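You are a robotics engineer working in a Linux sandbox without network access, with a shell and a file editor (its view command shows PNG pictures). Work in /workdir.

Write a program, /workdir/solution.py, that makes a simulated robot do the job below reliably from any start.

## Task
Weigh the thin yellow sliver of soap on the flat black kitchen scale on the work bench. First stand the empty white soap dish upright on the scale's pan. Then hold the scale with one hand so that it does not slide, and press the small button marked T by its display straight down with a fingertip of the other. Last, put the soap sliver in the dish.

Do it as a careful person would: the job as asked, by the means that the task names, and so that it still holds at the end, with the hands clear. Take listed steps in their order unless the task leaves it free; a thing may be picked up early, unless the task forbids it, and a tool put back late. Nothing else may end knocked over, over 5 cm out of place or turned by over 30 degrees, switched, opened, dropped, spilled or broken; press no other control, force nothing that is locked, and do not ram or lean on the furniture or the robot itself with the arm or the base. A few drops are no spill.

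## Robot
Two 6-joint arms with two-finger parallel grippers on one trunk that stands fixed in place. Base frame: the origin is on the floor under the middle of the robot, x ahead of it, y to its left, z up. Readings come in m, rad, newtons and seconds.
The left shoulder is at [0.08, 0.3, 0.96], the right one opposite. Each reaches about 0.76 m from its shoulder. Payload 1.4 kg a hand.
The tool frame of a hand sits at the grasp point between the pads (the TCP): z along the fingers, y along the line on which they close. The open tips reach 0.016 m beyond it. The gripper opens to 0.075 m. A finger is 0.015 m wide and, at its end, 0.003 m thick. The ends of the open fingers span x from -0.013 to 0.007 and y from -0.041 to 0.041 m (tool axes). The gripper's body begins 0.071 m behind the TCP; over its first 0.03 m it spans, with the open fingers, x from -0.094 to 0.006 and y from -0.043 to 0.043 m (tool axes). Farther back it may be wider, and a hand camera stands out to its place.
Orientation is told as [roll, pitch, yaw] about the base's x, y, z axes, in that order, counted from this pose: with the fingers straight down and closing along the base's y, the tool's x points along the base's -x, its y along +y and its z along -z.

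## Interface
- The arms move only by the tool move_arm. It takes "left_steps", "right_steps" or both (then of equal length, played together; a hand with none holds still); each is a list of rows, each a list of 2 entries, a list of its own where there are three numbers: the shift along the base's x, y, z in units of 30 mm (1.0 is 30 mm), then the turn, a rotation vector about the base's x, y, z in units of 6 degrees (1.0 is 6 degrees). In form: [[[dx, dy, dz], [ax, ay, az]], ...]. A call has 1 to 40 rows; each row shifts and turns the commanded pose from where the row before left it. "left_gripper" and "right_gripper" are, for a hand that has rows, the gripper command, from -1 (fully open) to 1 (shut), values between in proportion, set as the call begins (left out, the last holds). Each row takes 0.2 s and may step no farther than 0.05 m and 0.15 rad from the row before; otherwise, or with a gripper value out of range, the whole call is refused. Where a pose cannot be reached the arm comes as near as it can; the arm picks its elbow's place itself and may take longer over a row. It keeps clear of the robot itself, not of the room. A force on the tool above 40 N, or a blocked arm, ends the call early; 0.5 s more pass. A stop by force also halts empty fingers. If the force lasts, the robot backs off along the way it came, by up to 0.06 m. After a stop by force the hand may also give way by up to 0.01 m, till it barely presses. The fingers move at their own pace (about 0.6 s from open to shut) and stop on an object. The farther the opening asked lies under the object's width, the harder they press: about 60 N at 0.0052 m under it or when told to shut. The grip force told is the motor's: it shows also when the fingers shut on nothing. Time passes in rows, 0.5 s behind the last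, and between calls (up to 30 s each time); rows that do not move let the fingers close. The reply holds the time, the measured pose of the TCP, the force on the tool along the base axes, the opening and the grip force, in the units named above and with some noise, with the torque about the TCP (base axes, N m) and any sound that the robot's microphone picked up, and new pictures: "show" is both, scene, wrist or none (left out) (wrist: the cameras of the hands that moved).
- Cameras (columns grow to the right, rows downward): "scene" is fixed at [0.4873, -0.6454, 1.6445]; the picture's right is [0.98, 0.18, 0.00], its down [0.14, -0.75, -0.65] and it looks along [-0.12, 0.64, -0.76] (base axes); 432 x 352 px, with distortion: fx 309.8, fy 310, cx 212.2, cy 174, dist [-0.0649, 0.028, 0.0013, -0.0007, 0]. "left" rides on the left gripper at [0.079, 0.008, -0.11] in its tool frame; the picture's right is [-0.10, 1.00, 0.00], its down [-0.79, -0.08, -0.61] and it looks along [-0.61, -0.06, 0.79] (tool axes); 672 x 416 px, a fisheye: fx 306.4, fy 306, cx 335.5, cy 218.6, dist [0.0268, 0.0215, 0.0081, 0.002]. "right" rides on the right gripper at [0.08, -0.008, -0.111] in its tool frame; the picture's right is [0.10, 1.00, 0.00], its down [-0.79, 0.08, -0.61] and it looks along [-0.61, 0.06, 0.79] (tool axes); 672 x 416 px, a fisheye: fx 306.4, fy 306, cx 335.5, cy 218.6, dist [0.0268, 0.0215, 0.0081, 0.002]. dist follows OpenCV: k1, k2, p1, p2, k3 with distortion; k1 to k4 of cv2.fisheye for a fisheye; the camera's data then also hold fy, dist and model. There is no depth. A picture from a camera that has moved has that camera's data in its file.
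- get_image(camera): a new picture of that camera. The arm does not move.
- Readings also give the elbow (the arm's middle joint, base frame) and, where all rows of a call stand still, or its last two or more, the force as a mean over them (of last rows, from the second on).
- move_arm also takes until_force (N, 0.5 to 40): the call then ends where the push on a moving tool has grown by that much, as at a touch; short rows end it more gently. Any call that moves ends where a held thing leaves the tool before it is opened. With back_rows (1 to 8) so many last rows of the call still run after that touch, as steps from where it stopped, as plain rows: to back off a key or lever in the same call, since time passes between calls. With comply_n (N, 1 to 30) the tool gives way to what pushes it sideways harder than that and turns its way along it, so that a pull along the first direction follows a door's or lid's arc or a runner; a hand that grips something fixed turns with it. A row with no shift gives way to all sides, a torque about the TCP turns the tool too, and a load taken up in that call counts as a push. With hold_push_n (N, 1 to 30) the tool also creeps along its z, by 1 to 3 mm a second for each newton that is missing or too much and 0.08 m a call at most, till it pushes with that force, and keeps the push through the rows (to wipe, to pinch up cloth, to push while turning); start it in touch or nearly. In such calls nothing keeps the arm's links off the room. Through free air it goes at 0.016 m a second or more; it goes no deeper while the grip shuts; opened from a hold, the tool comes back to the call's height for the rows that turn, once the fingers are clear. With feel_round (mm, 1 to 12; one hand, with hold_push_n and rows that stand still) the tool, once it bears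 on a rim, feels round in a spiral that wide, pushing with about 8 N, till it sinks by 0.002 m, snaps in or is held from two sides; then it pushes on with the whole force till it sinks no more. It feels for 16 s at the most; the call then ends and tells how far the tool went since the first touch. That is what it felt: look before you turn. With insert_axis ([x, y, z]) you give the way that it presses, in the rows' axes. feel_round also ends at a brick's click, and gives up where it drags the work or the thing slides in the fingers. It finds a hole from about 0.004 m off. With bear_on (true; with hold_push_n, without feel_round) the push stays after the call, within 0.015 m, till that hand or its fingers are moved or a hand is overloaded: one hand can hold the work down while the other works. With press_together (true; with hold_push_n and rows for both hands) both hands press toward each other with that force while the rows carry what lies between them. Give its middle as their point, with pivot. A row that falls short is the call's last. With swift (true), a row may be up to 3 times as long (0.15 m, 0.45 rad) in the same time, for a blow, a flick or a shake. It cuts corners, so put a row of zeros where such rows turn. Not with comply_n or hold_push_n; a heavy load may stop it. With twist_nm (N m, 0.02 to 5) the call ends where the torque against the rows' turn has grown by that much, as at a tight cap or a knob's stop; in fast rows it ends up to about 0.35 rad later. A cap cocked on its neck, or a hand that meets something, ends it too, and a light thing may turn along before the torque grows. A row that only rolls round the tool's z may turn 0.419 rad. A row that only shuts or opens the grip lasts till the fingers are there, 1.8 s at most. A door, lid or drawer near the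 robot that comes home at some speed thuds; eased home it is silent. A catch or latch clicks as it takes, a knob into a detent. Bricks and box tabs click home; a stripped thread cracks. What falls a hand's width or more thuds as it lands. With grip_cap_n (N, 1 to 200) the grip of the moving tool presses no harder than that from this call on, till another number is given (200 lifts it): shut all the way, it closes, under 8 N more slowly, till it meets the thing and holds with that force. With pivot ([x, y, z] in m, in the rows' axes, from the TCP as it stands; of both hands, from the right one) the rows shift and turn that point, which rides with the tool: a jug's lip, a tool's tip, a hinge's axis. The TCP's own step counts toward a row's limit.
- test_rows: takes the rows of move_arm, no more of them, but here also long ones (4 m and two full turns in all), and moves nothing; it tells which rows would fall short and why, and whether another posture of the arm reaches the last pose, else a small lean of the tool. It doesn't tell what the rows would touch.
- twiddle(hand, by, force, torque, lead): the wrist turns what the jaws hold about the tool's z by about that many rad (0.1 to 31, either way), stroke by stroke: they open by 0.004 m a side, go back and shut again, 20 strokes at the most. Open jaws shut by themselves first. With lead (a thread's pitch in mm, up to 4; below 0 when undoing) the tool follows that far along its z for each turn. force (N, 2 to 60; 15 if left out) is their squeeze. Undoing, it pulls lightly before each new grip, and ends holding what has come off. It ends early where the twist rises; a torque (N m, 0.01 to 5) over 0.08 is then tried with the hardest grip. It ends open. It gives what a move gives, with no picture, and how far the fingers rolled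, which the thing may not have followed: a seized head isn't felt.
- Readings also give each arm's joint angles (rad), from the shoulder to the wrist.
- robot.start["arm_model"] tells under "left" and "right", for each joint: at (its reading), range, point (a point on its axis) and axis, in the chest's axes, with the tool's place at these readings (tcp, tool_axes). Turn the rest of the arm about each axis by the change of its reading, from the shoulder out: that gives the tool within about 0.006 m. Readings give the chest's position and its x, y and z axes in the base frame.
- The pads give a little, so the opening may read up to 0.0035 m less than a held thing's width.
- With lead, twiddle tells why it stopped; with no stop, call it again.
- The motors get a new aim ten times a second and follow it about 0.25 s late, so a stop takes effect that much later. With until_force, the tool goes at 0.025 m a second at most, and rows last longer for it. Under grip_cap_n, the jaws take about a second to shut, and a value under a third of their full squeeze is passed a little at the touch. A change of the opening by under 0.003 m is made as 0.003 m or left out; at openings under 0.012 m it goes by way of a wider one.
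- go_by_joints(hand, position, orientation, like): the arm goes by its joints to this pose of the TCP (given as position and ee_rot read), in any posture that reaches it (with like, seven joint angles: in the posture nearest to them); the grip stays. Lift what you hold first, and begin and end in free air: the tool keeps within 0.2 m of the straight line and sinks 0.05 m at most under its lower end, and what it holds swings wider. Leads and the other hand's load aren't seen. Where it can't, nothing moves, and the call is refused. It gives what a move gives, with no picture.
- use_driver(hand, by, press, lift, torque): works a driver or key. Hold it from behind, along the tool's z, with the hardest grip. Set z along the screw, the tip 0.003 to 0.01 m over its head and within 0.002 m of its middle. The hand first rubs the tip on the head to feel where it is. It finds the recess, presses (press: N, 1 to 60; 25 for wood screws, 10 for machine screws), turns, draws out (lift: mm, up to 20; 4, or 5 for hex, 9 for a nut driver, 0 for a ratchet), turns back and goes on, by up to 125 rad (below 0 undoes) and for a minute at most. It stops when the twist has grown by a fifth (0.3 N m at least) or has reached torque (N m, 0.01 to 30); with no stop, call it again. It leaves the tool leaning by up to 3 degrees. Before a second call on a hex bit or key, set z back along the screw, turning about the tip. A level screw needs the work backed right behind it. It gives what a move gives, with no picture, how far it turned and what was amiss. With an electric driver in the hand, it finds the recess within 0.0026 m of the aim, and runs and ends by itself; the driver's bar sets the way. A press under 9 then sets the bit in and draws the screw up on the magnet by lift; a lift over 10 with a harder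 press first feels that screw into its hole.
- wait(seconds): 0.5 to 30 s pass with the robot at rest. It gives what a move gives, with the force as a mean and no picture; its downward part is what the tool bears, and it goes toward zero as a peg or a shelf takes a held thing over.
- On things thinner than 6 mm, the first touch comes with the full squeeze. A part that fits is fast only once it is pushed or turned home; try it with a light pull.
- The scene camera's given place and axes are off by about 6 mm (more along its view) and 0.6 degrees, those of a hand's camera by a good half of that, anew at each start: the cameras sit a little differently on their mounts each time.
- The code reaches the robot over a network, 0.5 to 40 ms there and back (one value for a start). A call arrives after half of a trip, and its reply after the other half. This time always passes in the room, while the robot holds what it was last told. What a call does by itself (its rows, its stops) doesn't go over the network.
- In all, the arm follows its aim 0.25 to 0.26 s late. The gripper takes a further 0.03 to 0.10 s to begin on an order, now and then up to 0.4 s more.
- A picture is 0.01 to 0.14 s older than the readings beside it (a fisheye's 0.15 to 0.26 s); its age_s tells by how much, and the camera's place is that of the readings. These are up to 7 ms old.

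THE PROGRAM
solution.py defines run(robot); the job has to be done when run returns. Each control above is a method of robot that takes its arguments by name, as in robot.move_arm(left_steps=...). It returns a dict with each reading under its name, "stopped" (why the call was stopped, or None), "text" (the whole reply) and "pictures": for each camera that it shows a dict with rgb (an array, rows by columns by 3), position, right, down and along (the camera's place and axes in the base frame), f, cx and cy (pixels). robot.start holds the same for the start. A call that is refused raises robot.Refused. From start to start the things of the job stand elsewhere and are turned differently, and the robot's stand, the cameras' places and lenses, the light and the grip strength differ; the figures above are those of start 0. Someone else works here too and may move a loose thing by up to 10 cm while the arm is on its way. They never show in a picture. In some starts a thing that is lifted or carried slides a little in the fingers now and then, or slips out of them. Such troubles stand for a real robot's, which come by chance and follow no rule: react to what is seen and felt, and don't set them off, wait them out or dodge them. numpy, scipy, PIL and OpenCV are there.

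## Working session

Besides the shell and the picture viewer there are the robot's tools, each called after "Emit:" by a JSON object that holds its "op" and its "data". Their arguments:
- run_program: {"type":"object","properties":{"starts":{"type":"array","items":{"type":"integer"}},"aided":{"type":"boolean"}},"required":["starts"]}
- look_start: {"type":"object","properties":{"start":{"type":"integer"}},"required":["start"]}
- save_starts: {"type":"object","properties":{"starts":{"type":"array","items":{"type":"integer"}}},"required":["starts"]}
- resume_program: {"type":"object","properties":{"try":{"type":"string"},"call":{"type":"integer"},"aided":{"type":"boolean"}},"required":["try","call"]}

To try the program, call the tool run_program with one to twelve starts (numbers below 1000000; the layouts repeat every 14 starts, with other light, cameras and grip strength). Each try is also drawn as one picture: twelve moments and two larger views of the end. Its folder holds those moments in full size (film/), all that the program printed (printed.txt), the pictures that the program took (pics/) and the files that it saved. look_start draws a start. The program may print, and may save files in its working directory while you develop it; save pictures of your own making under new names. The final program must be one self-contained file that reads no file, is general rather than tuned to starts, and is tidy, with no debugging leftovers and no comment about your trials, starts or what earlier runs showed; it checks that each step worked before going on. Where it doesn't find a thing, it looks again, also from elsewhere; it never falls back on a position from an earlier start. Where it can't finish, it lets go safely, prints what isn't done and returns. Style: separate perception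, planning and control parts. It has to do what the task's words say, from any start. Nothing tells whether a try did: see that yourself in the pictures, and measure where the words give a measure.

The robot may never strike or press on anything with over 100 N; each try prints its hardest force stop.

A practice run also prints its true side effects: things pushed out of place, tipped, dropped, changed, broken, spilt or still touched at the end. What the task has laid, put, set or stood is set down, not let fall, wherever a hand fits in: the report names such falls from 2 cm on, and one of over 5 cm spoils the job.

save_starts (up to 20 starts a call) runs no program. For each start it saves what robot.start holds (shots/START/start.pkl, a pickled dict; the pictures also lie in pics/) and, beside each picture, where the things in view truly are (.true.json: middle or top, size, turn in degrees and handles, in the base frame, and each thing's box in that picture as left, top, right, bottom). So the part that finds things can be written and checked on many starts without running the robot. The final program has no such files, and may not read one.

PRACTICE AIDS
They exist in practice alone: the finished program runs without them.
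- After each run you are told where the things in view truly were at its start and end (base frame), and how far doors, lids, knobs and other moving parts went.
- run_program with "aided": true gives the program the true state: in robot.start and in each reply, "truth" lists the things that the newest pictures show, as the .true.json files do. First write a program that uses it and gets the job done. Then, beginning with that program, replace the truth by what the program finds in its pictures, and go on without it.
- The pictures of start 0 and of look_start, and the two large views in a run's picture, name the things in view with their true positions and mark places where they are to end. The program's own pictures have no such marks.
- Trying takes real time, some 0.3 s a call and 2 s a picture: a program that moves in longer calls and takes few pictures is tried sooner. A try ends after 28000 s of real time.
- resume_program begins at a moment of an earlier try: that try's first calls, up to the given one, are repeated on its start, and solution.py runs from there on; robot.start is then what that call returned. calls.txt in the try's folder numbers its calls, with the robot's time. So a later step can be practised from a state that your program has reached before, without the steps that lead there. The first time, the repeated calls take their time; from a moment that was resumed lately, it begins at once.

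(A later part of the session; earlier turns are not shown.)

```bash
cd /workdir/dev; cat parts/p1_geometry.py; cat parts/p9_dev.py
```

```text
"""Weigh a soap sliver: dish onto the scale, hold the scale and press T, soap into the dish.

Parts: geometry, perception, planning, control, and the job that strings them together.
Lengths are in metres, angles in radians, poses are 4 x 4 matrices in the base frame.
"""
from dataclasses import dataclass
from itertools import chain as chained

import cv2
import numpy as np
from scipy.ndimage import map_coordinates
from scipy.spatial.transform import Rotation

# ======================================================================================
# Geometry: poses, the arms and the shapes of the things
# ======================================================================================

HANDS = ("left", "right")
UP = np.array([0.0, 0.0, 1.0])
FINGERS_DOWN = np.diag([-1.0, 1.0, -1.0])
FULL_OPENING = 0.075
NOMINAL_BENCH_HEIGHT = 0.86  # the pictures refine it


def other_hand(hand):
    return HANDS[hand == HANDS[0]]


def turn(vector):
    """Rotation matrices of one or many rotation vectors."""
    vector = np.asarray(vector, float)
    angle = np.linalg.norm(vector, axis=-1)[..., None, None] + 1e-12
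    skew = np.cross(np.eye(3), vector[..., None, :]) / angle
    return np.eye(3) + np.sin(angle) * skew + (1 - np.cos(angle)) * skew @ skew


def turn_vector(matrix):
    """Rotation vectors of one or many rotation matrices."""
    return Rotation.from_matrix(matrix.reshape(-1, 3, 3)).as_rotvec().reshape(matrix.shape[:-1])


def pose(position=(0, 0, 0), rotation=np.eye(3)):
    position = np.asarray(position, float)
    result = np.zeros(np.broadcast_shapes(position.shape[:-1], rotation.shape[:-2]) + (4, 4))
    result[..., :3, :3], result[..., :3, 3], result[..., 3, 3] = rotation, position, 1
    return result


def twist(six):
    """The pose of a shift followed by a rotation vector."""
    return pose(six[:3], turn(six[3:]))


def upright(x, y, z, yaw):
    return pose(np.stack(np.broadcast_arrays(x, y, z), -1), turn(np.multiply.outer(yaw, UP)))


def inverse(frame):
    return np.linalg.inv(frame)


def place(frame, points):
    """Points given in one or many frames, expressed in the frames' parent."""
    points = np.asarray(points, float)
    if points.ndim == 1:
        return frame[..., :3, :3] @ points + frame[..., :3, 3]
    return points @ np.swapaxes(frame[..., :3, :3], -1, -2) + frame[..., None, :3, 3]


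def shifted(frame, shift):
    return pose(shift) @ frame


def difference(first, second):
    """The shift and the rotation vector, in base axes, that lead from one pose to another."""
    return (second[..., :3, 3] - first[..., :3, 3],
            turn_vector(second[..., :3, :3] @ np.swapaxes(first[..., :3, :3], -1, -2)))


def unit(vectors):
    return vectors / (np.linalg.norm(vectors, axis=-1, keepdims=True) + 1e-12)


def wrap(angle, period=2 * np.pi):
    return (angle + period / 2) % period - period / 2


def yaw_of(frame):
    return np.arctan2(frame[..., 1, 0], frame[..., 0, 0])


def tilt_of(frame):
    return np.arccos(np.clip(frame[..., 2, 2], -1, 1))


class Chain:
    """Kinematics of one arm, from the robot's own arm model."""

    def __init__(self, start, hand):
        model = start["arm_model"][hand]
        self.used = [i for i, axis in enumerate(model["axis"]) if np.linalg.norm(axis) > 0.5]
        chest = pose(start["chest position"], np.array(start["chest axes"]).T)
        self.axes = unit(np.array(model["axis"])[self.used]) @ chest[:3, :3].T
        self.points = place(chest, np.array(model["point"])[self.used])
        self.rest = np.array(model["at"])[self.used]
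        self.low, self.high = np.array(model["range"])[self.used].T
        self.rest_tool = chest @ pose(model["tcp"], np.array(model["tool_axes"]).T)
        self.shoulder = self.points[0]

    def links(self, joints):
        """The tool's pose and each joint's point and axis, for one or many postures."""
        rotations = turn(self.axes * (joints - self.rest)[..., None])
        steps = pose(self.points - (rotations @ self.points[..., None])[..., 0], rotations)
        frame, points, axes = np.eye(4), [], []
        for i in range(len(self.used)):
            frame = frame @ steps[..., i, :, :]
            points.append(place(frame, self.points[i]))
            axes.append(frame[..., :3, :3] @ self.axes[i])
        return frame @ self.rest_tool, np.stack(points, -2), np.stack(axes, -2)

    def tool(self, joints):
        return self.links(joints)[0]

    def bearing(self, point):
        """The direction from the shoulder to a point, seen from above."""
        return np.arctan2(point[..., 1] - self.shoulder[1], point[..., 0] - self.shoulder[0])

    def solve(self, goals):
        """Elbow-up joint angles for one or many tool poses, and their slack to the nearest limit.

        The slack is negative where the pose is out of reach.
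        """
        joints = np.broadcast_to(self.rest, goals.shape[:-2] + self.rest.shape).copy()
        swing = self.bearing(goals[..., :3, 3]) - self.bearing(self.rest_tool[:3, 3])
        joints[..., 0] += swing * self.axes[0, 2]
        for _ in range(18):
            tool, points, axes = self.links(joints)
            shift, rotation = difference(tool, goals)
            miss = np.concatenate([shift, 0.2 * rotation], -1)
            rates = np.concatenate([np.cross(axes, tool[..., None, :3, 3] - points), 0.2 * axes], -1)
            normal = rates @ np.swapaxes(rates, -1, -2) + 2e-5 * np.eye(6)
            step = np.linalg.solve(normal, rates @ miss[..., None])[..., 0]
            step /= np.maximum(1, np.abs(step).max(-1, keepdims=True) / 0.4)
            joints = np.clip(joints + step, self.low, self.high)
        error = np.linalg.norm(miss, axis=-1)
        return joints, np.where(error < 3e-4, self.slack(joints), -error)

    def slack(self, joints):
        room = np.minimum(joints - self.low, self.high - joints)
        room[..., 2] *= 0.3  # a nearly straight elbow leaves hardly any reach
        return room.min(-1)


@dataclass
class Reading:
    """What the motors of one arm tell."""
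    tool: np.ndarray
    joints: np.ndarray
    opening: float
    force: np.ndarray

    @classmethod
    def of(cls, reply, hand, chain):
        rotation = Rotation.from_euler("xyz", reply[hand + "_ee_rot"]).as_matrix() @ FINGERS_DOWN
        return cls(pose(reply[hand + "_position"], rotation),
                   np.array(reply[hand + "_joint angles"])[chain.used],
                   reply[hand + "_opening"], np.array(reply.get(hand + "_mean force", reply[hand + "_ft_force"])))


def finger_corners(opening, side):
    """Corners of the convex tip and of the convex root of one finger, in the tool frame."""
    tip = [(0.006, 0, 0.016), (0.006, 0.003, 0.016), (-0.006, 0, 0.016), (-0.006, 0.003, 0.016)]
    waist = [(0.006, 0, -0.014), (0.006, 0.009, -0.014), (-0.031, 0, -0.014), (-0.031, 0.008, -0.014)]
    root = [(0.006, 0, -0.071), (0.006, 0.025, -0.071), (0.006, 0.025, -0.054),
            (-0.066, 0, -0.071), (-0.066, 0.020, -0.071)]
    return [(np.array(part) + (0, opening / 2, 0)) * (1, side, 1) for part in (tip + waist, waist + root)]


def box_corners(x, y, z):
    return np.array([(a, b, c) for a in x for b in y for c in z])


# The rest of a hand, as boxes that are given by their spans along the tool's axes.
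PALM = (-0.094, 0.008), (-0.056, 0.056), (-0.10, -0.063)
HAND_CAMERA = (0.072, 0.098), (-0.020, 0.020), (-0.130, -0.103)
WRIST = (-0.135, 0.0), (-0.04, 0.04), (-0.20, -0.10)


def rounded_ring(half_x, half_y, radius, count):
    """Evenly spread points of a rounded rectangle, and their outward normals."""
    angles = np.concatenate([np.linspace(0, np.pi / 2, 16) + k * np.pi / 2 for k in range(4)] + [[0]])
    signs = np.repeat([(1, 1), (-1, 1), (-1, -1), (1, -1), (1, 1)], [16, 16, 16, 16, 1], 0)
    normals = np.c_[np.cos(angles), np.sin(angles)]
    points = signs * (half_x - radius, half_y - radius) + radius * normals
    run = np.r_[0, np.cumsum(np.linalg.norm(np.diff(points, axis=0), axis=1))]
    marks = (np.arange(count) + 0.5) / count * run[-1]

    def spread(values):
        return np.c_[np.interp(marks, run, values[:, 0]), np.interp(marks, run, values[:, 1]), 0 * marks]

    return spread(points), unit(spread(normals))


def ellipse_points(half_x, half_y, normals):
    """The points of an ellipse at which it has the given outward normals."""
    scaled = normals * (half_x, half_y, 0)
    return scaled * (half_x, half_y, 0) / np.linalg.norm(scaled, axis=-1, keepdims=True)


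def compass(count):
    angles = np.arange(count) * 2 * np.pi / count
    return np.c_[np.cos(angles), np.sin(angles), 0 * angles]


class Scale:
    """Origin under its middle, x pointing away from the display."""
    name = "scale"
    period = 2 * np.pi
    half = (0.110, 0.085)
    height = 0.018
    yaw_doubt = 0.012
    pan = np.array([0.018, 0.0, height])
    ledge = np.array([-0.094, 0.058, height])  # on the display's strip, which is not weighed
    button = np.array([-0.086, -0.055, height + 0.003])
    display = np.array([-0.086, 0.0, height])
    display_half = (0.0123, 0.0305)
    edge, normals = rounded_ring(*half, 0.020, 140)
    rings = np.array([edge + UP * 0.014, edge + UP * height])


class Dish:
    """Origin under its middle, x along its length."""
    name = "dish"
    period = np.pi
    half = (0.058, 0.046)
    height = 0.0483
    yaw_doubt = 0.05
    play = (0.004, 0.002, 0.004, 0.12, 0.12, 0.12)  # how far it may slide and swing in a grip, in tool axes
    wall = 0.0045
    floor = 0.006
    normals = compass(72)
    rings = np.array([ellipse_points(0.043, 0.035, normals) + UP * 0.002,
                      ellipse_points(0.054, 0.0415, normals) + UP * 0.016,
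                      ellipse_points(*half, normals) + UP * 0.037,
                      ellipse_points(*half, normals) + UP * (height - 0.001),
                      ellipse_points(0.057, 0.045, normals) + UP * height])
    lip = ellipse_points(0.056, 0.0445, normals) + UP * height


class Soap:
    """Origin under its middle, x along its length."""
    name = "soap"
    period = np.pi
    half = (0.035, 0.020)
    height = 0.012
    yaw_doubt = 0.04
    play = (0.006, 0.002, 0.006, 0.06, 0.2, 0.06)
    edge, normals = rounded_ring(*half, 0.013, 56)
    rings = np.array([edge - 0.003 * normals, edge + UP * 0.003, edge + UP * 0.009,
                      edge - 0.003 * normals + UP * height])




# ---- development wrapper
import pickle,sys,traceback
np.set_printoptions(linewidth=200,suppress=True,precision=1)
class Rec:
    def __init__(s,r): s.r=r;s.start=r.start;s.Refused=r.Refused;s.log=[dict(r.start,tag='start')];s.notes=[]
    def __getattr__(s,n):
        f=getattr(s.r,n)
        def call(**k):
            st=[x.name for x in traceback.extract_stack()[:-1]];st=st[len(st)-st[::-1].index('run'):]
            rep=f(**k);s.log.append(dict(rep,tag='.'.join(x for x in st if x[0] not in '_<' and x not in('follow','picture','wrapped')),call=n,args=k));return rep
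        return call
def run(robot):
    R=Rec(robot);ev=[]
    def spy(cls,name,fmt):
        f=getattr(cls,name)
        def wrapped(*a,**k):
            out=f(*a,**k);ev.append(f'{len(R.log)-1} {name} {fmt(out,*a,**k)}');return out
        setattr(cls,name,wrapped)
    J=Job(R);W=J.world
    spy(World,'sight',lambda o,w,p,t,*a:f"{p.camera} {t.name} "+(f"v{o.track.visible:.2f} s{o.track.support:.2f} lv{o.rest[2,3]*1e3:.0f} tilt{np.degrees(tilt_of(o.rest)):.0f} {o.values[40:42]*1e3}" if o else 'NONE'))
    spy(World,'accept',lambda o,*a:f'{o*1e3:.0f} bench{W.bench*1e3:.1f}')
    spy(World,'refit_held',lambda o,w,p:f"{o} {w.held[p.camera][1][:3,3]*1e3} tilt{np.degrees(tilt_of(J.arms.pose(p.camera)@w.held[p.camera][1])):.0f}")
    spy(World,'display_is_zero',lambda o,*a:o);spy(World,'soap_in_dish',lambda o,*a:o)
    spy(Arms,'settle',lambda o,*a:f'{o*1e3:.1f}');spy(Arms,'grip',lambda o,*a:f'{o*1e3:.1f}')
    spy(Arms,'touch_down',lambda o,a,h,*r:f"{o} tip{(place(a.pose(h),FINGERTIP)[2]-W.bench)*1e3:.1f} F{a.readings[h].force}"+(f" load{(place(a.pose(h)@W.held[h][1],(0,0,0))[2]-W.bench)*1e3:.1f}" if h in W.held else ''))
    spy(Arms,'push',lambda o,a,h,g,f:f"{f} clicks{a.clicks} tip{place(inverse(W.pose_of(Scale))@a.pose(h),FINGERTIP)*1e3} tilt{np.degrees(np.pi-tilt_of(a.pose(h))):.0f} F{a.readings[h].force} lead{a.lead(h)*1e3}")
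    spy(Planner,'laying',lambda o,p,h:f"{(inverse(W.pose_of(Dish))@o@W.held[h][1])[:3,3]*1e3} pitch{np.degrees(tilt_of(o@W.held[h][1])):.0f} tool{np.degrees(np.pi-tilt_of(o)):.0f}")
    try: J.run()
    finally:
        open('events.txt','w').write('\n'.join(ev)+'\n');pickle.dump(R.log,open('log.pkl','wb'))
```

```bash
cd /workdir/dev; sed -n 1,300p parts/p2_perception.py
```

```text
# ======================================================================================
# Perception: pictures, outlines, and one joint estimate of things, cameras and arms
# ======================================================================================

WARM, WHITE, YELLOW, LIGHT, DARK = range(5)
EDGE_STEP = np.array([0.10, 0.10, 0.08, 0.07, 0.15])  # least step across an edge, by colour map


class Picture:
    """One picture with its lens, and colour maps that are scaled by the bench's wood."""

    def __init__(self, camera, data, readings):
        self.camera, self.readings = camera, readings
        self.focal = np.array([data["f"], data.get("fy", data["f"])])
        self.centre = np.array([data["cx"], data["cy"]])
        self.dist = np.r_[data.get("dist", []), np.zeros(5)]
        self.fisheye = data.get("model") == "fisheye"
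        axes = np.array([data["right"], data["down"], data["along"]]).T
        self.told_pose = pose(data["position"], Rotation.from_matrix(axes).as_matrix())
        self.rgb = np.asarray(data["rgb"])
        smooth = cv2.GaussianBlur(self.rgb.astype(np.float32), (0, 0), 0.7) + 2
        red, green, blue = np.moveaxis(smooth / self._wood_colour(smooth), -1, 0)
        light = (red + green + blue) / 3
        self.maps = np.array([0.6 * blue - red, blue - 0.5 * red, green - blue, light, -light])
        self.redness, self.yellowness = np.log(red / green), np.log(green / blue)
        self.hidden = self._lens_border()

    @staticmethod
    def _wood_colour(smooth):
        colours = smooth[::3, ::3].reshape(-1, 3)
        red, yellow = np.log(colours[:, 0] / colours[:, 1]), np.log(colours[:, 1] / colours[:, 2])
        wood = (red > 0.12) & (red < 0.45) & (yellow > 0.2) & (yellow < 0.65) & (colours[:, 0] > 70)
        if wood.sum() < 100:
            return np.percentile(colours[:, 1], 70) * np.float32([1.24, 1.0, 0.7])
        return np.median(colours[wood], 0)

    def _lens_border(self):
        rows, columns = np.indices(self.rgb.shape[:2])
        radius = np.hypot(columns - self.centre[0], rows - self.centre[1])
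        return self.fisheye & (radius > 0.54 * self.rgb.shape[1])

    def project(self, points):
        """Pixels of points that are given in the camera's frame."""
        k, flat, depth = self.dist, points[..., :2], points[..., 2:]
        if self.fisheye:
            radius = np.linalg.norm(flat, axis=-1, keepdims=True) + 1e-12
            angle = np.minimum(np.arctan2(radius, depth), 1.6)
            square = angle ** 2
            bent = flat / radius * angle * (1 + square * (k[0] + square * (k[1] + square * (k[2] + square * k[3]))))
        else:
            flat = np.clip(flat / np.maximum(depth, 1e-3), -2, 2)
            square = (flat ** 2).sum(-1, keepdims=True)
            bent = flat * (1 + square * (k[0] + square * (k[1] + square * k[4])))
            bent += 2 * flat.prod(-1, keepdims=True) * k[[2, 3]] + (square + 2 * flat ** 2) * k[[3, 2]]
        return bent * self.focal + self.centre

    def region(self, hulls, margin=0):
        """The pixels covered by convex bodies whose corners are given in the camera's frame."""
        mask = np.zeros(self.rgb.shape[:2], np.uint8)
        for corners in hulls:
            ahead = corners[corners[:, 2] > 0.01]
            if len(ahead) < 3:
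                continue
            rim = ahead[cv2.convexHull((ahead[:, :2] / ahead[:, 2:]).astype(np.float32), returnPoints=False)[:, 0]]
            share = np.linspace(0, 1, 6, endpoint=False)[:, None]
            line = (rim[:, None] * (1 - share) + np.roll(rim, -1, 0)[:, None] * share).reshape(-1, 3)
            cv2.fillPoly(mask, [np.round(self.project(line)).astype(np.int32)], 1)
        return cv2.dilate(mask, np.ones((2 * margin + 1,) * 2, np.uint8)) > 0

    def shows(self, pixels, hidden=None):
        """Whether pixels lie inside the picture and are not covered."""
        hidden = self.hidden if hidden is None else hidden
        height, width = hidden.shape
        columns, rows = np.moveaxis(np.round(pixels).astype(int), -1, 0)
        inside = (columns > 1) & (columns < width - 2) & (rows > 1) & (rows < height - 2)
        return inside & ~hidden[rows.clip(0, height - 1), columns.clip(0, width - 1)]

    def likeness(self, thing):
        """Per pixel, from -1 to 1: how well its colour suits the thing."""
        def ramp(values, low, high):
            return np.clip((values - low) / (high - low), 0, 1)

        grey = ramp(-self.redness - self.yellowness, 0.22, 0.38) * ramp(self.redness + self.yellowness, -0.95, -0.75)
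        light = self.maps[LIGHT]
        if thing is Scale:
            fit = grey * (1 - 0.25 * ramp(light, 0.6, 0.9))
        elif thing is Dish:
            fit = grey * ramp(light, 0.42, 0.62)
        else:
            fit = ramp(self.yellowness, 0.08, 0.32) * ramp(-self.redness, -0.22, -0.12) * ramp(light, 0.25, 0.4)
        return (2 * fit - 1).astype(np.float32)


@dataclass
class Outline:
    """Points along a shape's edges; the named colour map is higher on their inner side."""
    points: np.ndarray
    along: np.ndarray
    outward: np.ndarray
    maps: np.ndarray

    @classmethod
    def of(cls, points, outward, colour, along=None):
        along = np.cross(UP, outward) if along is None else along
        return cls(points, along, outward, np.full(len(points), colour))

    def __add__(self, other):
        return Outline(*(np.concatenate(pair) for pair in zip(vars(self).values(), vars(other).values())))

    def __getitem__(self, chosen):
        return Outline(*(values[chosen] for values in vars(self).values()))


def silhouette(thing, eye, colour, count):
    """The outline of a thing's convex hull as seen from a point in its frame."""
    corners = thing.rings.reshape(-1, 3)
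    middle = corners.mean(0)
    axes = np.linalg.svd([middle - eye])[2]
    rays = (corners - eye) @ axes.T
    flat = rays[:, 1:] / np.maximum(np.abs(rays[:, :1]), 0.01)
    loop = cv2.convexHull(flat.astype(np.float32), returnPoints=False)[:, 0]
    loop = np.r_[loop, loop[0]]
    run = np.r_[0, np.cumsum(np.linalg.norm(np.diff(flat[loop], axis=0), axis=1))]
    edge, share = np.divmod(np.interp((np.arange(count) + 0.5) / count * run[-1], run, np.arange(len(run))), 1)
    first, second = corners[loop[edge.astype(int)]], corners[loop[edge.astype(int) + 1]]
    points, along = first + share[:, None] * (second - first), unit(second - first)
    outward = unit(np.cross(along, points - eye))
    return Outline.of(points, outward * np.sign(((points - middle) * outward).sum(1))[:, None], colour, along)


def scale_outline(eye):
    points, outward = rounded_ring(*Scale.display_half, 0.0005, 44)
    return silhouette(Scale, eye, WARM, 140) + Outline.of(points + Scale.display, outward, LIGHT)


def dish_outline(eye):
    """Seen from above, the rim alone: there the wall below it mirrors the bench."""
    outer = silhouette(Dish, eye, WHITE, 100)
    steepness = unit(eye - UP * Dish.height)[2]
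    near = ((unit(eye - Dish.lip) * Dish.normals).sum(1) > 0.15) & (steepness > 0.12)
    return outer[(outer.points[:, 2] > 0.036) | (steepness < 0.4)] + Outline.of(Dish.lip, -Dish.normals, LIGHT)[near]


def soap_outline(eye):
    return silhouette(Soap, eye, YELLOW, 56)


def open_fingers_outline(_eye):
    """The edges that the tips of the fully open fingers show to their own camera."""
    edge = np.array([(5, 9, -11.3), (5, 7.2, -4.8), (5, 6, 2.2), (5, 5, 7.9), (5, 4, 13.3), (5, 2.8, 17.2),
                     (5, 1.4, 17.2), (3.7, 0, 15.6), (-4.2, 0, 15.7), (-7.4, 0, 13.1), (-17.8, 0, 2)]) / 1000
    edge[:, 1] += FULL_OPENING / 2
    spans = np.repeat([0, 1, 2, 3, 5, 7, 8, 9], [3, 3, 3, 3, 5, 4, 2, 5])
    share = np.concatenate([(np.arange(n) + 0.5) / n for n in (3, 3, 3, 3, 5, 4, 2, 5)])[:, None]
    along = unit(edge[spans + 1] - edge[spans])
    points = edge[spans] * (1 - share) + edge[spans + 1] * share
    outward = np.where(spans[:, None] < 5, (0, 1, 0), np.where(spans[:, None] > 5, (0, -1, 0), (1, 0, 1)))
    mirror = (1, -1, 1)
    return Outline.of(points, outward, DARK, along) + Outline.of(points * mirror, outward * mirror, DARK, along * mirror)


OUTLINES = {Scale: scale_outline, Dish: dish_outline, Soap: soap_outline}


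class Track:
    """One shape in one picture: `placing` turns the unknowns into its pose in the camera's frame."""

    def __init__(self, picture, outline, placing, unknowns, hidden=None):
        self.picture, self.make_outline, self.placing, self.unknowns = picture, outline, placing, unknowns
        self.hidden = picture.hidden if hidden is None else hidden
        self.visible = self.support = 0.0

    def measure(self, values, reach):
        """Find the picture's edges within `reach` pixels: their offsets, and how these follow the unknowns."""
        frame = self.placing(values)
        outline = self.make_outline(inverse(frame)[:3, 3])

        def pixels(at, offset=0.0):
            return self.picture.project(place(at, outline.points + 0.0005 * offset))

        here = pixels(frame)
        normals = unit(pixels(frame, outline.along) - here)[:, ::-1] * (1, -1)
        normals *= np.sign(((pixels(frame, outline.outward) - here) * normals).sum(1))[:, None]
        marks = np.arange(-reach - 1.5, reach + 1.6, 0.25)
        line = here[:, None] + marks[:, None] * normals[:, None]
        layer = np.broadcast_to(outline.maps[:, None], line.shape[:2])
        profile = map_coordinates(self.picture.maps, [layer, line[..., 1], line[..., 0]], order=1, mode="nearest")
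        clear = self.picture.shows(line, self.hidden)
        steps = (profile[:, :-12] - profile[:, 12:] + profile[:, 4:-8] - profile[:, 8:-4]) / 1.3
        steps *= clear[:, :-12] & clear[:, 12:]
        marks = marks[6:-6]
        best = (steps * (1 - 0.3 * (marks / reach) ** 2)).argmax(1)
        seen = self.picture.shows(here, self.hidden)
        found = seen & (steps[np.arange(len(best)), best] > EDGE_STEP[outline.maps]) & (np.abs(marks[best]) < reach - 0.3)
        offsets = marks[best][found]
        self.visible = seen.mean()
        self.support = (np.abs(offsets) < 1.6).sum() / max(seen.sum(), 1)
        slopes = np.zeros((found.sum(), len(values)))
        for i in self.unknowns:
            nudged = values.copy()
            nudged[i] += 1e-5
            slopes[:, i] = ((pixels(self.placing(nudged)) - here) * normals).sum(1)[found] / 1e-5
        return offsets, slopes

    def scorer(self, values, likeness):
        """A function that rates many small changes of the unknowns by the colours on both sides of the outline."""
        frame = self.placing(values)
        rates = np.zeros((len(values), 6))
        for i in self.unknowns:
            nudged = values.copy()
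            nudged[i] += 1e-5
            change = inverse(frame) @ self.placing(nudged)
            rates[i] = np.r_[change[:3, 3], turn_vector(change[:3, :3])] / 1e-5
        outline = self.make_outline(inverse(frame)[:3, 3])
        outline = outline[outline.maps != LIGHT][::2]
        depth = min(0.03 * np.linalg.norm(frame[:3, 3]), 0.008)
        probes = np.concatenate([outline.points + k * depth * outline.outward for k in (-1, -0.35, 0.35, 1)])
        signs = np.repeat([1, 1, -1, -1], len(outline.points))

        def score(changes):
            moves = changes @ rates
            pixels = self.picture.project(place(frame @ pose(moves[:, :3], turn(moves[:, 3:])), probes))
            colours = cv2.remap(likeness, pixels.astype(np.float32), None, cv2.INTER_LINEAR)
            return (colours * self.picture.shows(pixels, self.hidden) * signs).mean(1)

        return score


def align_regions(track, thing, prior, covariance):
    """A rough fit by colour alone, which also finds a thing that is far from where it is expected."""
    score = track.scorer(prior, track.picture.likeness(thing))
    root, dice = np.linalg.cholesky(covariance), np.random.default_rng(0)
    draws = dice.standard_normal((1200, len(prior)))
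    for _ in range(7):
        scores = score(draws @ root.T) - 0.001 * (draws ** 2).sum(1)
        best = draws[np.argsort(-scores)[:60]]
        mixes = dice.standard_normal((440, len(best))) / np.sqrt(len(best))
        draws = np.vstack([best, best.mean(0) + 1.1 * mixes @ (best - best.mean(0))])
    return prior + root @ best[:15].mean(0)


def fit_edges(track, start, prior, covariance, reach):
    """The unknowns, and their covariance, at which a track's outline lies on the picture's edges."""
    values, knowledge = start.copy(), np.linalg.inv(covariance)
    for width in np.r_[np.geomspace(reach, 3.5, 6), 3.5, 3.5]:
        offsets, slopes = track.measure(values, width)
        step = np.zeros(len(values))
        for spread in np.array([2, 1, 1]) * max(width / 5, 0.8):
            weights = 1 / (1 + ((offsets - slopes @ step) / spread) ** 2) / max(1.5, width / 2) ** 2
            total = knowledge + slopes.T @ (slopes * weights[:, None])
            step = np.linalg.solve(total, slopes.T @ (weights * offsets) + knowledge @ (prior - values))
        values += step
    return values, np.linalg.inv(total)


def fit_best(track, starts, prior, covariance, reach):
    """The edge fit with the most support, of those from several starting values."""
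    fits = []
    for start in starts:
        fit = fit_edges(track, start, prior, covariance, reach)
        fits.append((track.support, track.visible, fit))
        if track.support > 0.85:
            break
    track.support, track.visible, fit = max(fits, key=lambda entry: entry[0] * min(entry[1], 0.5))
    return fit


def search_from_above(picture, camera, thing, level, low, high, hidden, count=1):
    """The best matches (score, x, y, yaw) of a thing that stands at height `level` between two corners."""
    step = 0.004 if thing is Scale else 0.002
    pad = int((np.hypot(*thing.half) + 0.03) / step)
    height = level + (0.042 if thing is Dish else 0.7 * thing.height)
    xs, ys = (np.arange(a - pad * step, b + (pad + 1) * step, step) for a, b in zip(low, high))
    grid = np.stack(np.broadcast_arrays(xs[None], ys[:, None], height), -1)
    pixels = picture.project(place(inverse(camera), grid)).astype(np.float32)
    evidence = cv2.remap(picture.likeness(thing), pixels, None, cv2.INTER_LINEAR) * picture.shows(pixels, hidden)
    ray = np.r_[np.add(low, high) / 2, height] - camera[:3, 3]
    body = (thing.rings[2:] if thing is Dish else thing.rings).reshape(-1, 3)
    yaws = np.arange(0, np.pi, np.radians(5 if thing is Scale else 10))
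    band = cv2.getStructuringElement(cv2.MORPH_ELLIPSE, (9, 9))
    scores = []
    for yaw in yaws:
        points = place(upright(0, 0, level - height, yaw), body)
        shadow = (points - ray * points[:, 2:] / min(ray[2], -0.03))[:, :2] / step + pad
        inside = np.zeros((2 * pad + 1,) * 2, np.uint8)
        cv2.fillConvexPoly(inside, cv2.convexHull(np.round(shadow).astype(np.int32)), 1)
        around = cv2.dilate(inside, band) - inside
        template = (inside / inside.sum() - around / around.sum()) / 2
        scores.append(cv2.matchTemplate(evidence.astype(np.float32), template.astype(np.float32), cv2.TM_CCORR))
    scores, matches = np.array(scores), []
    xs, ys = xs[pad:-pad], ys[pad:-pad]
    for _ in range(count):
        k, row, column = np.unravel_index(scores.argmax(), scores.shape)
        matches.append((scores[k, row, column], xs[column], ys[row], yaws[k]))
        scores[:, np.hypot(xs[None] - xs[column], ys[:, None] - ys[row]) < thing.half[0] * 1.5] = -1
    return matches


@dataclass
class Sighting:
```

```bash
cd /workdir/dev; sed -n 301,600p parts/p2_perception.py
```

```text
    """A thing's fitted outline, with the estimate that follows from it."""
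    thing: type
    rest: np.ndarray
    track: Track
    values: np.ndarray
    covariance: np.ndarray
    expected: bool

    @property
    def convincing(self):
        needed = 0.62 if self.track.picture.camera == "scene" else 0.68
        if self.track.visible > 0.45:
            return self.track.support > needed
        return self.expected and self.track.visible > 0.3 and self.track.support > needed + 0.1

    @property
    def quality(self):
        return self.track.visible * (self.track.support - 0.4)


class World:
    """One Gaussian estimate of the joints' offsets, the cameras' mounts, the bench and the things."""

    ARM = {"left": np.arange(0, 6), "right": np.arange(6, 12)}
    MOUNT = {"left": np.arange(12, 18), "right": np.arange(18, 24), "scene": np.arange(24, 30)}
    BENCH = 30
    THING = {Scale: np.arange(31, 34), Dish: np.arange(34, 37), Soap: np.arange(37, 40)}
    SIZE = 40
    ZONE = (0.24, -0.58), (0.72, 0.58)  # the part of the bench that the hands reach

    def __init__(self, chains, pictures):
        self.chains = chains
        self.mounts = {hand: inverse(pictures[hand].readings[hand].tool) @ pictures[hand].told_pose for hand in HANDS}
        self.values = np.zeros(self.SIZE)
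        self.values[self.BENCH] = NOMINAL_BENCH_HEIGHT
        arm, mount = [0.025, 0.035, 0.04, 0.045, 0.04, 0.045], [0.004, 0.004, 0.006] + [0.006] * 3
        scene = [0.006, 0.006, 0.010] + [0.010] * 3
        self.covariance = np.diag(np.square(arm * 2 + mount * 2 + scene + [0.006] + [1.0] * 9))
        self.rest = {}  # by thing whose place is known: how it is raised and leans over that place on the bench
        self.held = {}  # by hand: the thing in it and its pose in the tool frame

    # ---- where things are

    @property
    def bench(self):
        return self.values[self.BENCH]

    def knows(self, thing):
        return thing in self.rest

    def level(self, thing):
        return self.rest[thing][2, 3]

    def pose_of(self, thing):
        x, y, yaw = self.values[self.THING[thing]]
        return upright(x, y, self.bench, yaw) @ self.rest[thing]

    def relative(self, thing, base):
        return inverse(self.pose_of(base)) @ self.pose_of(thing)

    def assume(self, thing, frame, spread):
        """Take a thing to have come to rest at or under this pose, whatever was known of it."""
        index = self.THING[thing]
        self.values[index] = frame[0, 3], frame[1, 3], yaw_of(frame)
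        self.covariance[index, :] = self.covariance[:, index] = 0
        self.covariance[index, index] = np.square([spread, spread, spread / thing.half[1]])
        self.rest[thing] = pose(UP * self.footing(thing, self.values[index])[0])

    def forget(self, thing):
        self.rest.pop(thing, None)

    def pick_up(self, hand, thing, tool, meant):
        """Note a grip made at a tool pose; the closing fingers centre the thing as in the grip that was meant."""
        in_tool = inverse(tool) @ self.pose_of(thing)
        in_tool[1, 3] = (inverse(meant) @ self.pose_of(thing))[1, 3]
        self.held[hand] = thing, in_tool
        self.forget(thing)

    def put_down(self, hand, tool):
        thing, in_tool = self.held.pop(hand)
        self.assume(thing, tool @ in_tool, 0.01)

    def on_scale(self, thing):
        return self.knows(thing) and self.level(thing) > 0

    def dish_on_pan(self):
        dish = self.relative(Dish, Scale)
        return np.abs(dish[:3, 3] - Scale.pan).max() < 0.022 and self.on_scale(Dish) and tilt_of(dish) < 0.05

    def footing(self, thing, spot):
        """How high above the bench a thing stands at an (x, y, yaw), and whether the scale's edge makes it lean."""
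        if thing is Scale or not self.knows(Scale):
            return 0.0, False
        foot = place(inverse(self.pose_of(Scale)) @ upright(*spot[:2], 0, spot[2]), thing.rings[0])
        share = (np.abs(foot[:, :2]) < Scale.half).all(1).mean()
        if share < 0.03 or share > 0.7:
            return Scale.height * (share > 0.5), False
        return 0.7 * Scale.height, True

    def tool(self, hand, reading, values=None):
        """Where a hand truly is at this reading."""
        offsets = (self.values if values is None else values)[self.ARM[hand]]
        true, told = self.chains[hand].tool(np.array([reading.joints + offsets, reading.joints]))
        return true @ inverse(told) @ reading.tool

    def mount(self, hand, values=None):
        return self.mounts[hand] @ twist((self.values if values is None else values)[self.MOUNT[hand]])

    def camera(self, picture, values=None):
        values, name = self.values if values is None else values, picture.camera
        if name == "scene":
            return picture.told_pose @ twist(values[self.MOUNT[name]])
        return self.tool(name, picture.readings[name], values) @ self.mount(name, values)

    def cover(self, picture, thing):
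        """The pixels in which the robot, its load or the dish may stand in front of a thing."""
        to_camera, mask = inverse(self.camera(picture)), picture.hidden.copy()
        cube = box_corners(*[(-1, 1)] * 3)
        for hand, reading in picture.readings.items():
            frame = to_camera @ self.tool(hand, reading)
            parts = finger_corners(reading.opening, 1) + finger_corners(reading.opening, -1) + [box_corners(*PALM)]
            if hand in self.held and self.held[hand][0] is not thing:
                load, in_tool = self.held[hand]
                parts.append(place(in_tool, load.rings.reshape(-1, 3)))
            hulls = [place(frame, part) for part in parts]
            if hand == picture.camera:
                hulls.append(place(frame, box_corners(PALM[0], (-0.07, 0.07), (-0.07, -0.11))))
            else:
                joints = place(to_camera, self.chains[hand].links(reading.joints)[1])
                line = [joints[1], joints[2], joints[3], joints[4], place(frame, (-0.044, 0, -0.10))]
                hulls += [np.vstack([a + 0.032 * cube, b + 0.032 * cube]) for a, b in zip(line, line[1:])]
                hulls.append(np.vstack([place(frame, box_corners(*HAND_CAMERA)), line[-1] + 0.005 * cube]))
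            mask |= picture.region(hulls, 4 if hand == picture.camera else 1)
        if thing is not Dish and self.knows(Dish) and thing not in [load for load, _ in self.held.values()]:
            mask |= picture.region([place(to_camera @ self.pose_of(Dish), Dish.rings.reshape(-1, 3))], 3)
        return mask

    # ---- learning from pictures

    def calibrate_mount(self, picture):
        """Fix a hand camera's place by its own open fingers; tells whether they were seen well."""
        hand = picture.camera
        track = Track(picture, open_fingers_outline, lambda values: inverse(self.mount(hand, values)), self.MOUNT[hand])
        values, covariance = fit_edges(track, self.values, self.values, self.covariance, 22)
        if track.support < 0.8:
            return False
        self.values, self.covariance = values, covariance
        return True

    def matches(self, picture, thing, count):
        """The best (x, y, yaw) of a thing by its colour: around its known place, or else on the whole bench."""
        known = self.values[self.THING[thing]] * self.knows(thing)
        low, high = (known[:2] - 0.14, known[:2] + 0.14) if self.knows(thing) else self.ZONE
        camera, level = self.camera(picture), self.level(thing) if self.knows(thing) else 0.0
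        for score, x, y, yaw in search_from_above(picture, camera, thing, self.bench + level, low, high,
                                                  self.cover(picture, thing), count):
            if score > (0.3 if self.knows(thing) else 0.4):
                guess = np.array([x, y, known[2] + wrap(yaw - known[2], np.pi)])
                rise = self.footing(thing, guess)[0] - level
                guess[:2] += (camera[:2, 3] - guess[:2]) * rise / (camera[2, 3] - self.bench - level - thing.height)
                yield guess

    def spot(self, picture, thing, count):
        """Takes a thing of unknown place to be at each of its likeliest places in turn, and yields there."""
        for guess in list(self.matches(picture, thing, count)):
            sighting = self.fit(picture, thing, guess)
            if sighting.convincing:
                self.accept(sighting)
            else:
                self.assume(thing, upright(*guess[:2], 0, guess[2]), 0.02)
            yield

    def fit(self, picture, thing, guess):
        """Fit a thing's outline afresh, starting from a guess; nothing is stored yet."""
        level, leaning = self.footing(thing, guess)
        fresh, lean, shake = np.split(np.arange(12) + self.SIZE, [3, 6])
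        spread = np.zeros(self.SIZE + 12)
        spread[self.ARM.get(picture.camera, [])] = 0.0015
        spread[fresh] = 0.012, 0.012, 0.012 / thing.half[0]
        spread[lean] = (0.005, 0.2, 0.2) if leaning else 1e-6
        spread[shake] = 1e-4 if picture.camera == "scene" else [0.0012] * 3 + [0.003] * 3
        covariance = np.diag(spread ** 2)
        covariance[:self.SIZE, :self.SIZE] += self.covariance

        def rest(values):
            rise, *angles = values[lean] * leaning
            return pose(UP * (level + rise), turn([*angles, 0]))

        def placing(values):
            x, y, yaw = values[fresh]
            camera = self.camera(picture, values) @ twist(values[shake])
            return inverse(camera) @ upright(x, y, values[self.BENCH], yaw) @ rest(values)

        unknowns = np.r_[self.MOUNT[picture.camera], self.ARM.get(picture.camera, []), self.BENCH, fresh, lean, shake]
        track = Track(picture, OUTLINES[thing], placing, unknowns.astype(int), self.cover(picture, thing))
        prior = np.r_[self.values, guess, np.zeros(9)]
        starts = align_regions(track, thing, prior, covariance), prior
        covariance[fresh, fresh] *= 25
        values, covariance = fit_best(track, starts, prior, covariance, 5 if picture.camera == "scene" else 10)
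        expected = self.knows(thing) and np.hypot(*(values[fresh] - values[self.THING[thing]])[:2]) < 0.008
        return Sighting(thing, rest(values), track, values, covariance, expected)

    def sight(self, picture, thing):
        """The best convincing sighting of a thing at or around its known place, or None."""
        best = None
        for guess in chained([self.values[self.THING[thing]]], self.matches(picture, thing, 3)):
            sighting = self.fit(picture, thing, guess)
            found = sighting.values[self.SIZE:self.SIZE + 3]
            if self.footing(thing, found) != self.footing(thing, guess):
                sighting = self.fit(picture, thing, found)
            if sighting.convincing and (best is None or sighting.quality > best.quality):
                best = sighting
            if best and (best.expected or best.track.support > 0.85 and best.track.visible > 0.55):
                break
        return best

    def accept(self, sighting):
        """Store a sighting; tells how far the thing is from where it was, or 0 where it has stayed."""
        thing, values, covariance = sighting.thing, sighting.values, sighting.covariance
        old, fresh, moved = self.THING[thing], np.arange(3) + self.SIZE, np.inf
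        if self.knows(thing):
            link = np.zeros((3, len(values)))
            link[:, old], link[:, fresh] = np.eye(3), -np.eye(3)
            gap = link @ values
            gap[2] = wrap(gap[2], thing.period)
            spread = link @ covariance @ link.T + np.diag(np.square([0.0015, 0.0015, thing.yaw_doubt]))
            moved = np.hypot(*gap[:2]) + thing.half[1] * abs(gap[2])
            if gap @ np.linalg.solve(spread, gap) < 16:
                gain = covariance @ link.T @ np.linalg.inv(spread)
                values, covariance, moved = values - gain @ gap, covariance - gain @ link @ covariance, 0.0
        keep = np.arange(self.SIZE)
        keep[old] = fresh
        self.values, self.covariance = values[keep], covariance[np.ix_(keep, keep)]
        self.rest[thing] = sighting.rest
        return moved

    def refit_held(self, picture):
        """Measure how the thing lies in the hand that took the picture; tells whether it was seen well."""
        hand = picture.camera
        thing, guess = self.held[hand]
        to_camera = inverse(self.mount(hand))
        track = Track(picture, OUTLINES[thing], lambda values: to_camera @ twist(values) @ guess, range(6),
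                      self.cover(picture, thing))
        prior, covariance = np.zeros(6), np.diag(np.square(thing.play))
        values, _ = fit_best(track, (prior, align_regions(track, thing, prior, covariance)), prior, covariance, 10)
        if track.support > 0.55:
            self.held[hand] = thing, twist(values) @ guess
        return track.support > 0.55

    # ---- what pictures tell of the weighing

    def display_is_zero(self, picture):
        """Whether the display shows a lone nought before its unit; None where it cannot be read."""
        up, across = np.meshgrid(np.linspace(0.9, -0.9, 44), np.linspace(0.94, -0.94, 116), indexing="ij")
        points = Scale.display + np.stack([up * Scale.display_half[0], across * Scale.display_half[1], 0 * up], -1)
        pixels = picture.project(place(inverse(self.camera(picture)) @ self.pose_of(Scale), points))
        if picture.shows(pixels, self.cover(picture, Scale)).mean() < 0.97:
            return None
        light = cv2.remap(picture.maps[LIGHT], pixels.astype(np.float32), None, cv2.INTER_CUBIC)
        dark, pale = np.percentile(light, (3, 70))
        if dark > 0.7 * pale:
            return None
        boxes = cv2.connectedComponentsWithStats((light < (dark + pale) / 2).astype(np.uint8))[2][1:]
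        signs = [(left, left + width) for left, _, width, height, _ in boxes
                 if height > 14 and left > 0 and left + width < light.shape[1]]
        if len(signs) < 2:
            return None
        return bool(np.ptp(signs) < 0.52 * light.shape[1])

    def soap_in_dish(self, picture):
        """Whether the soap's yellow shows through the dish's mouth."""
        mouth = picture.region([place(inverse(self.camera(picture)) @ self.pose_of(Dish), Dish.lip * (0.9, 0.9, 1))])
        mouth &= ~self.cover(picture, Dish)
        return mouth.any() and (picture.likeness(Soap)[mouth] > 0).mean() > 0.04
```

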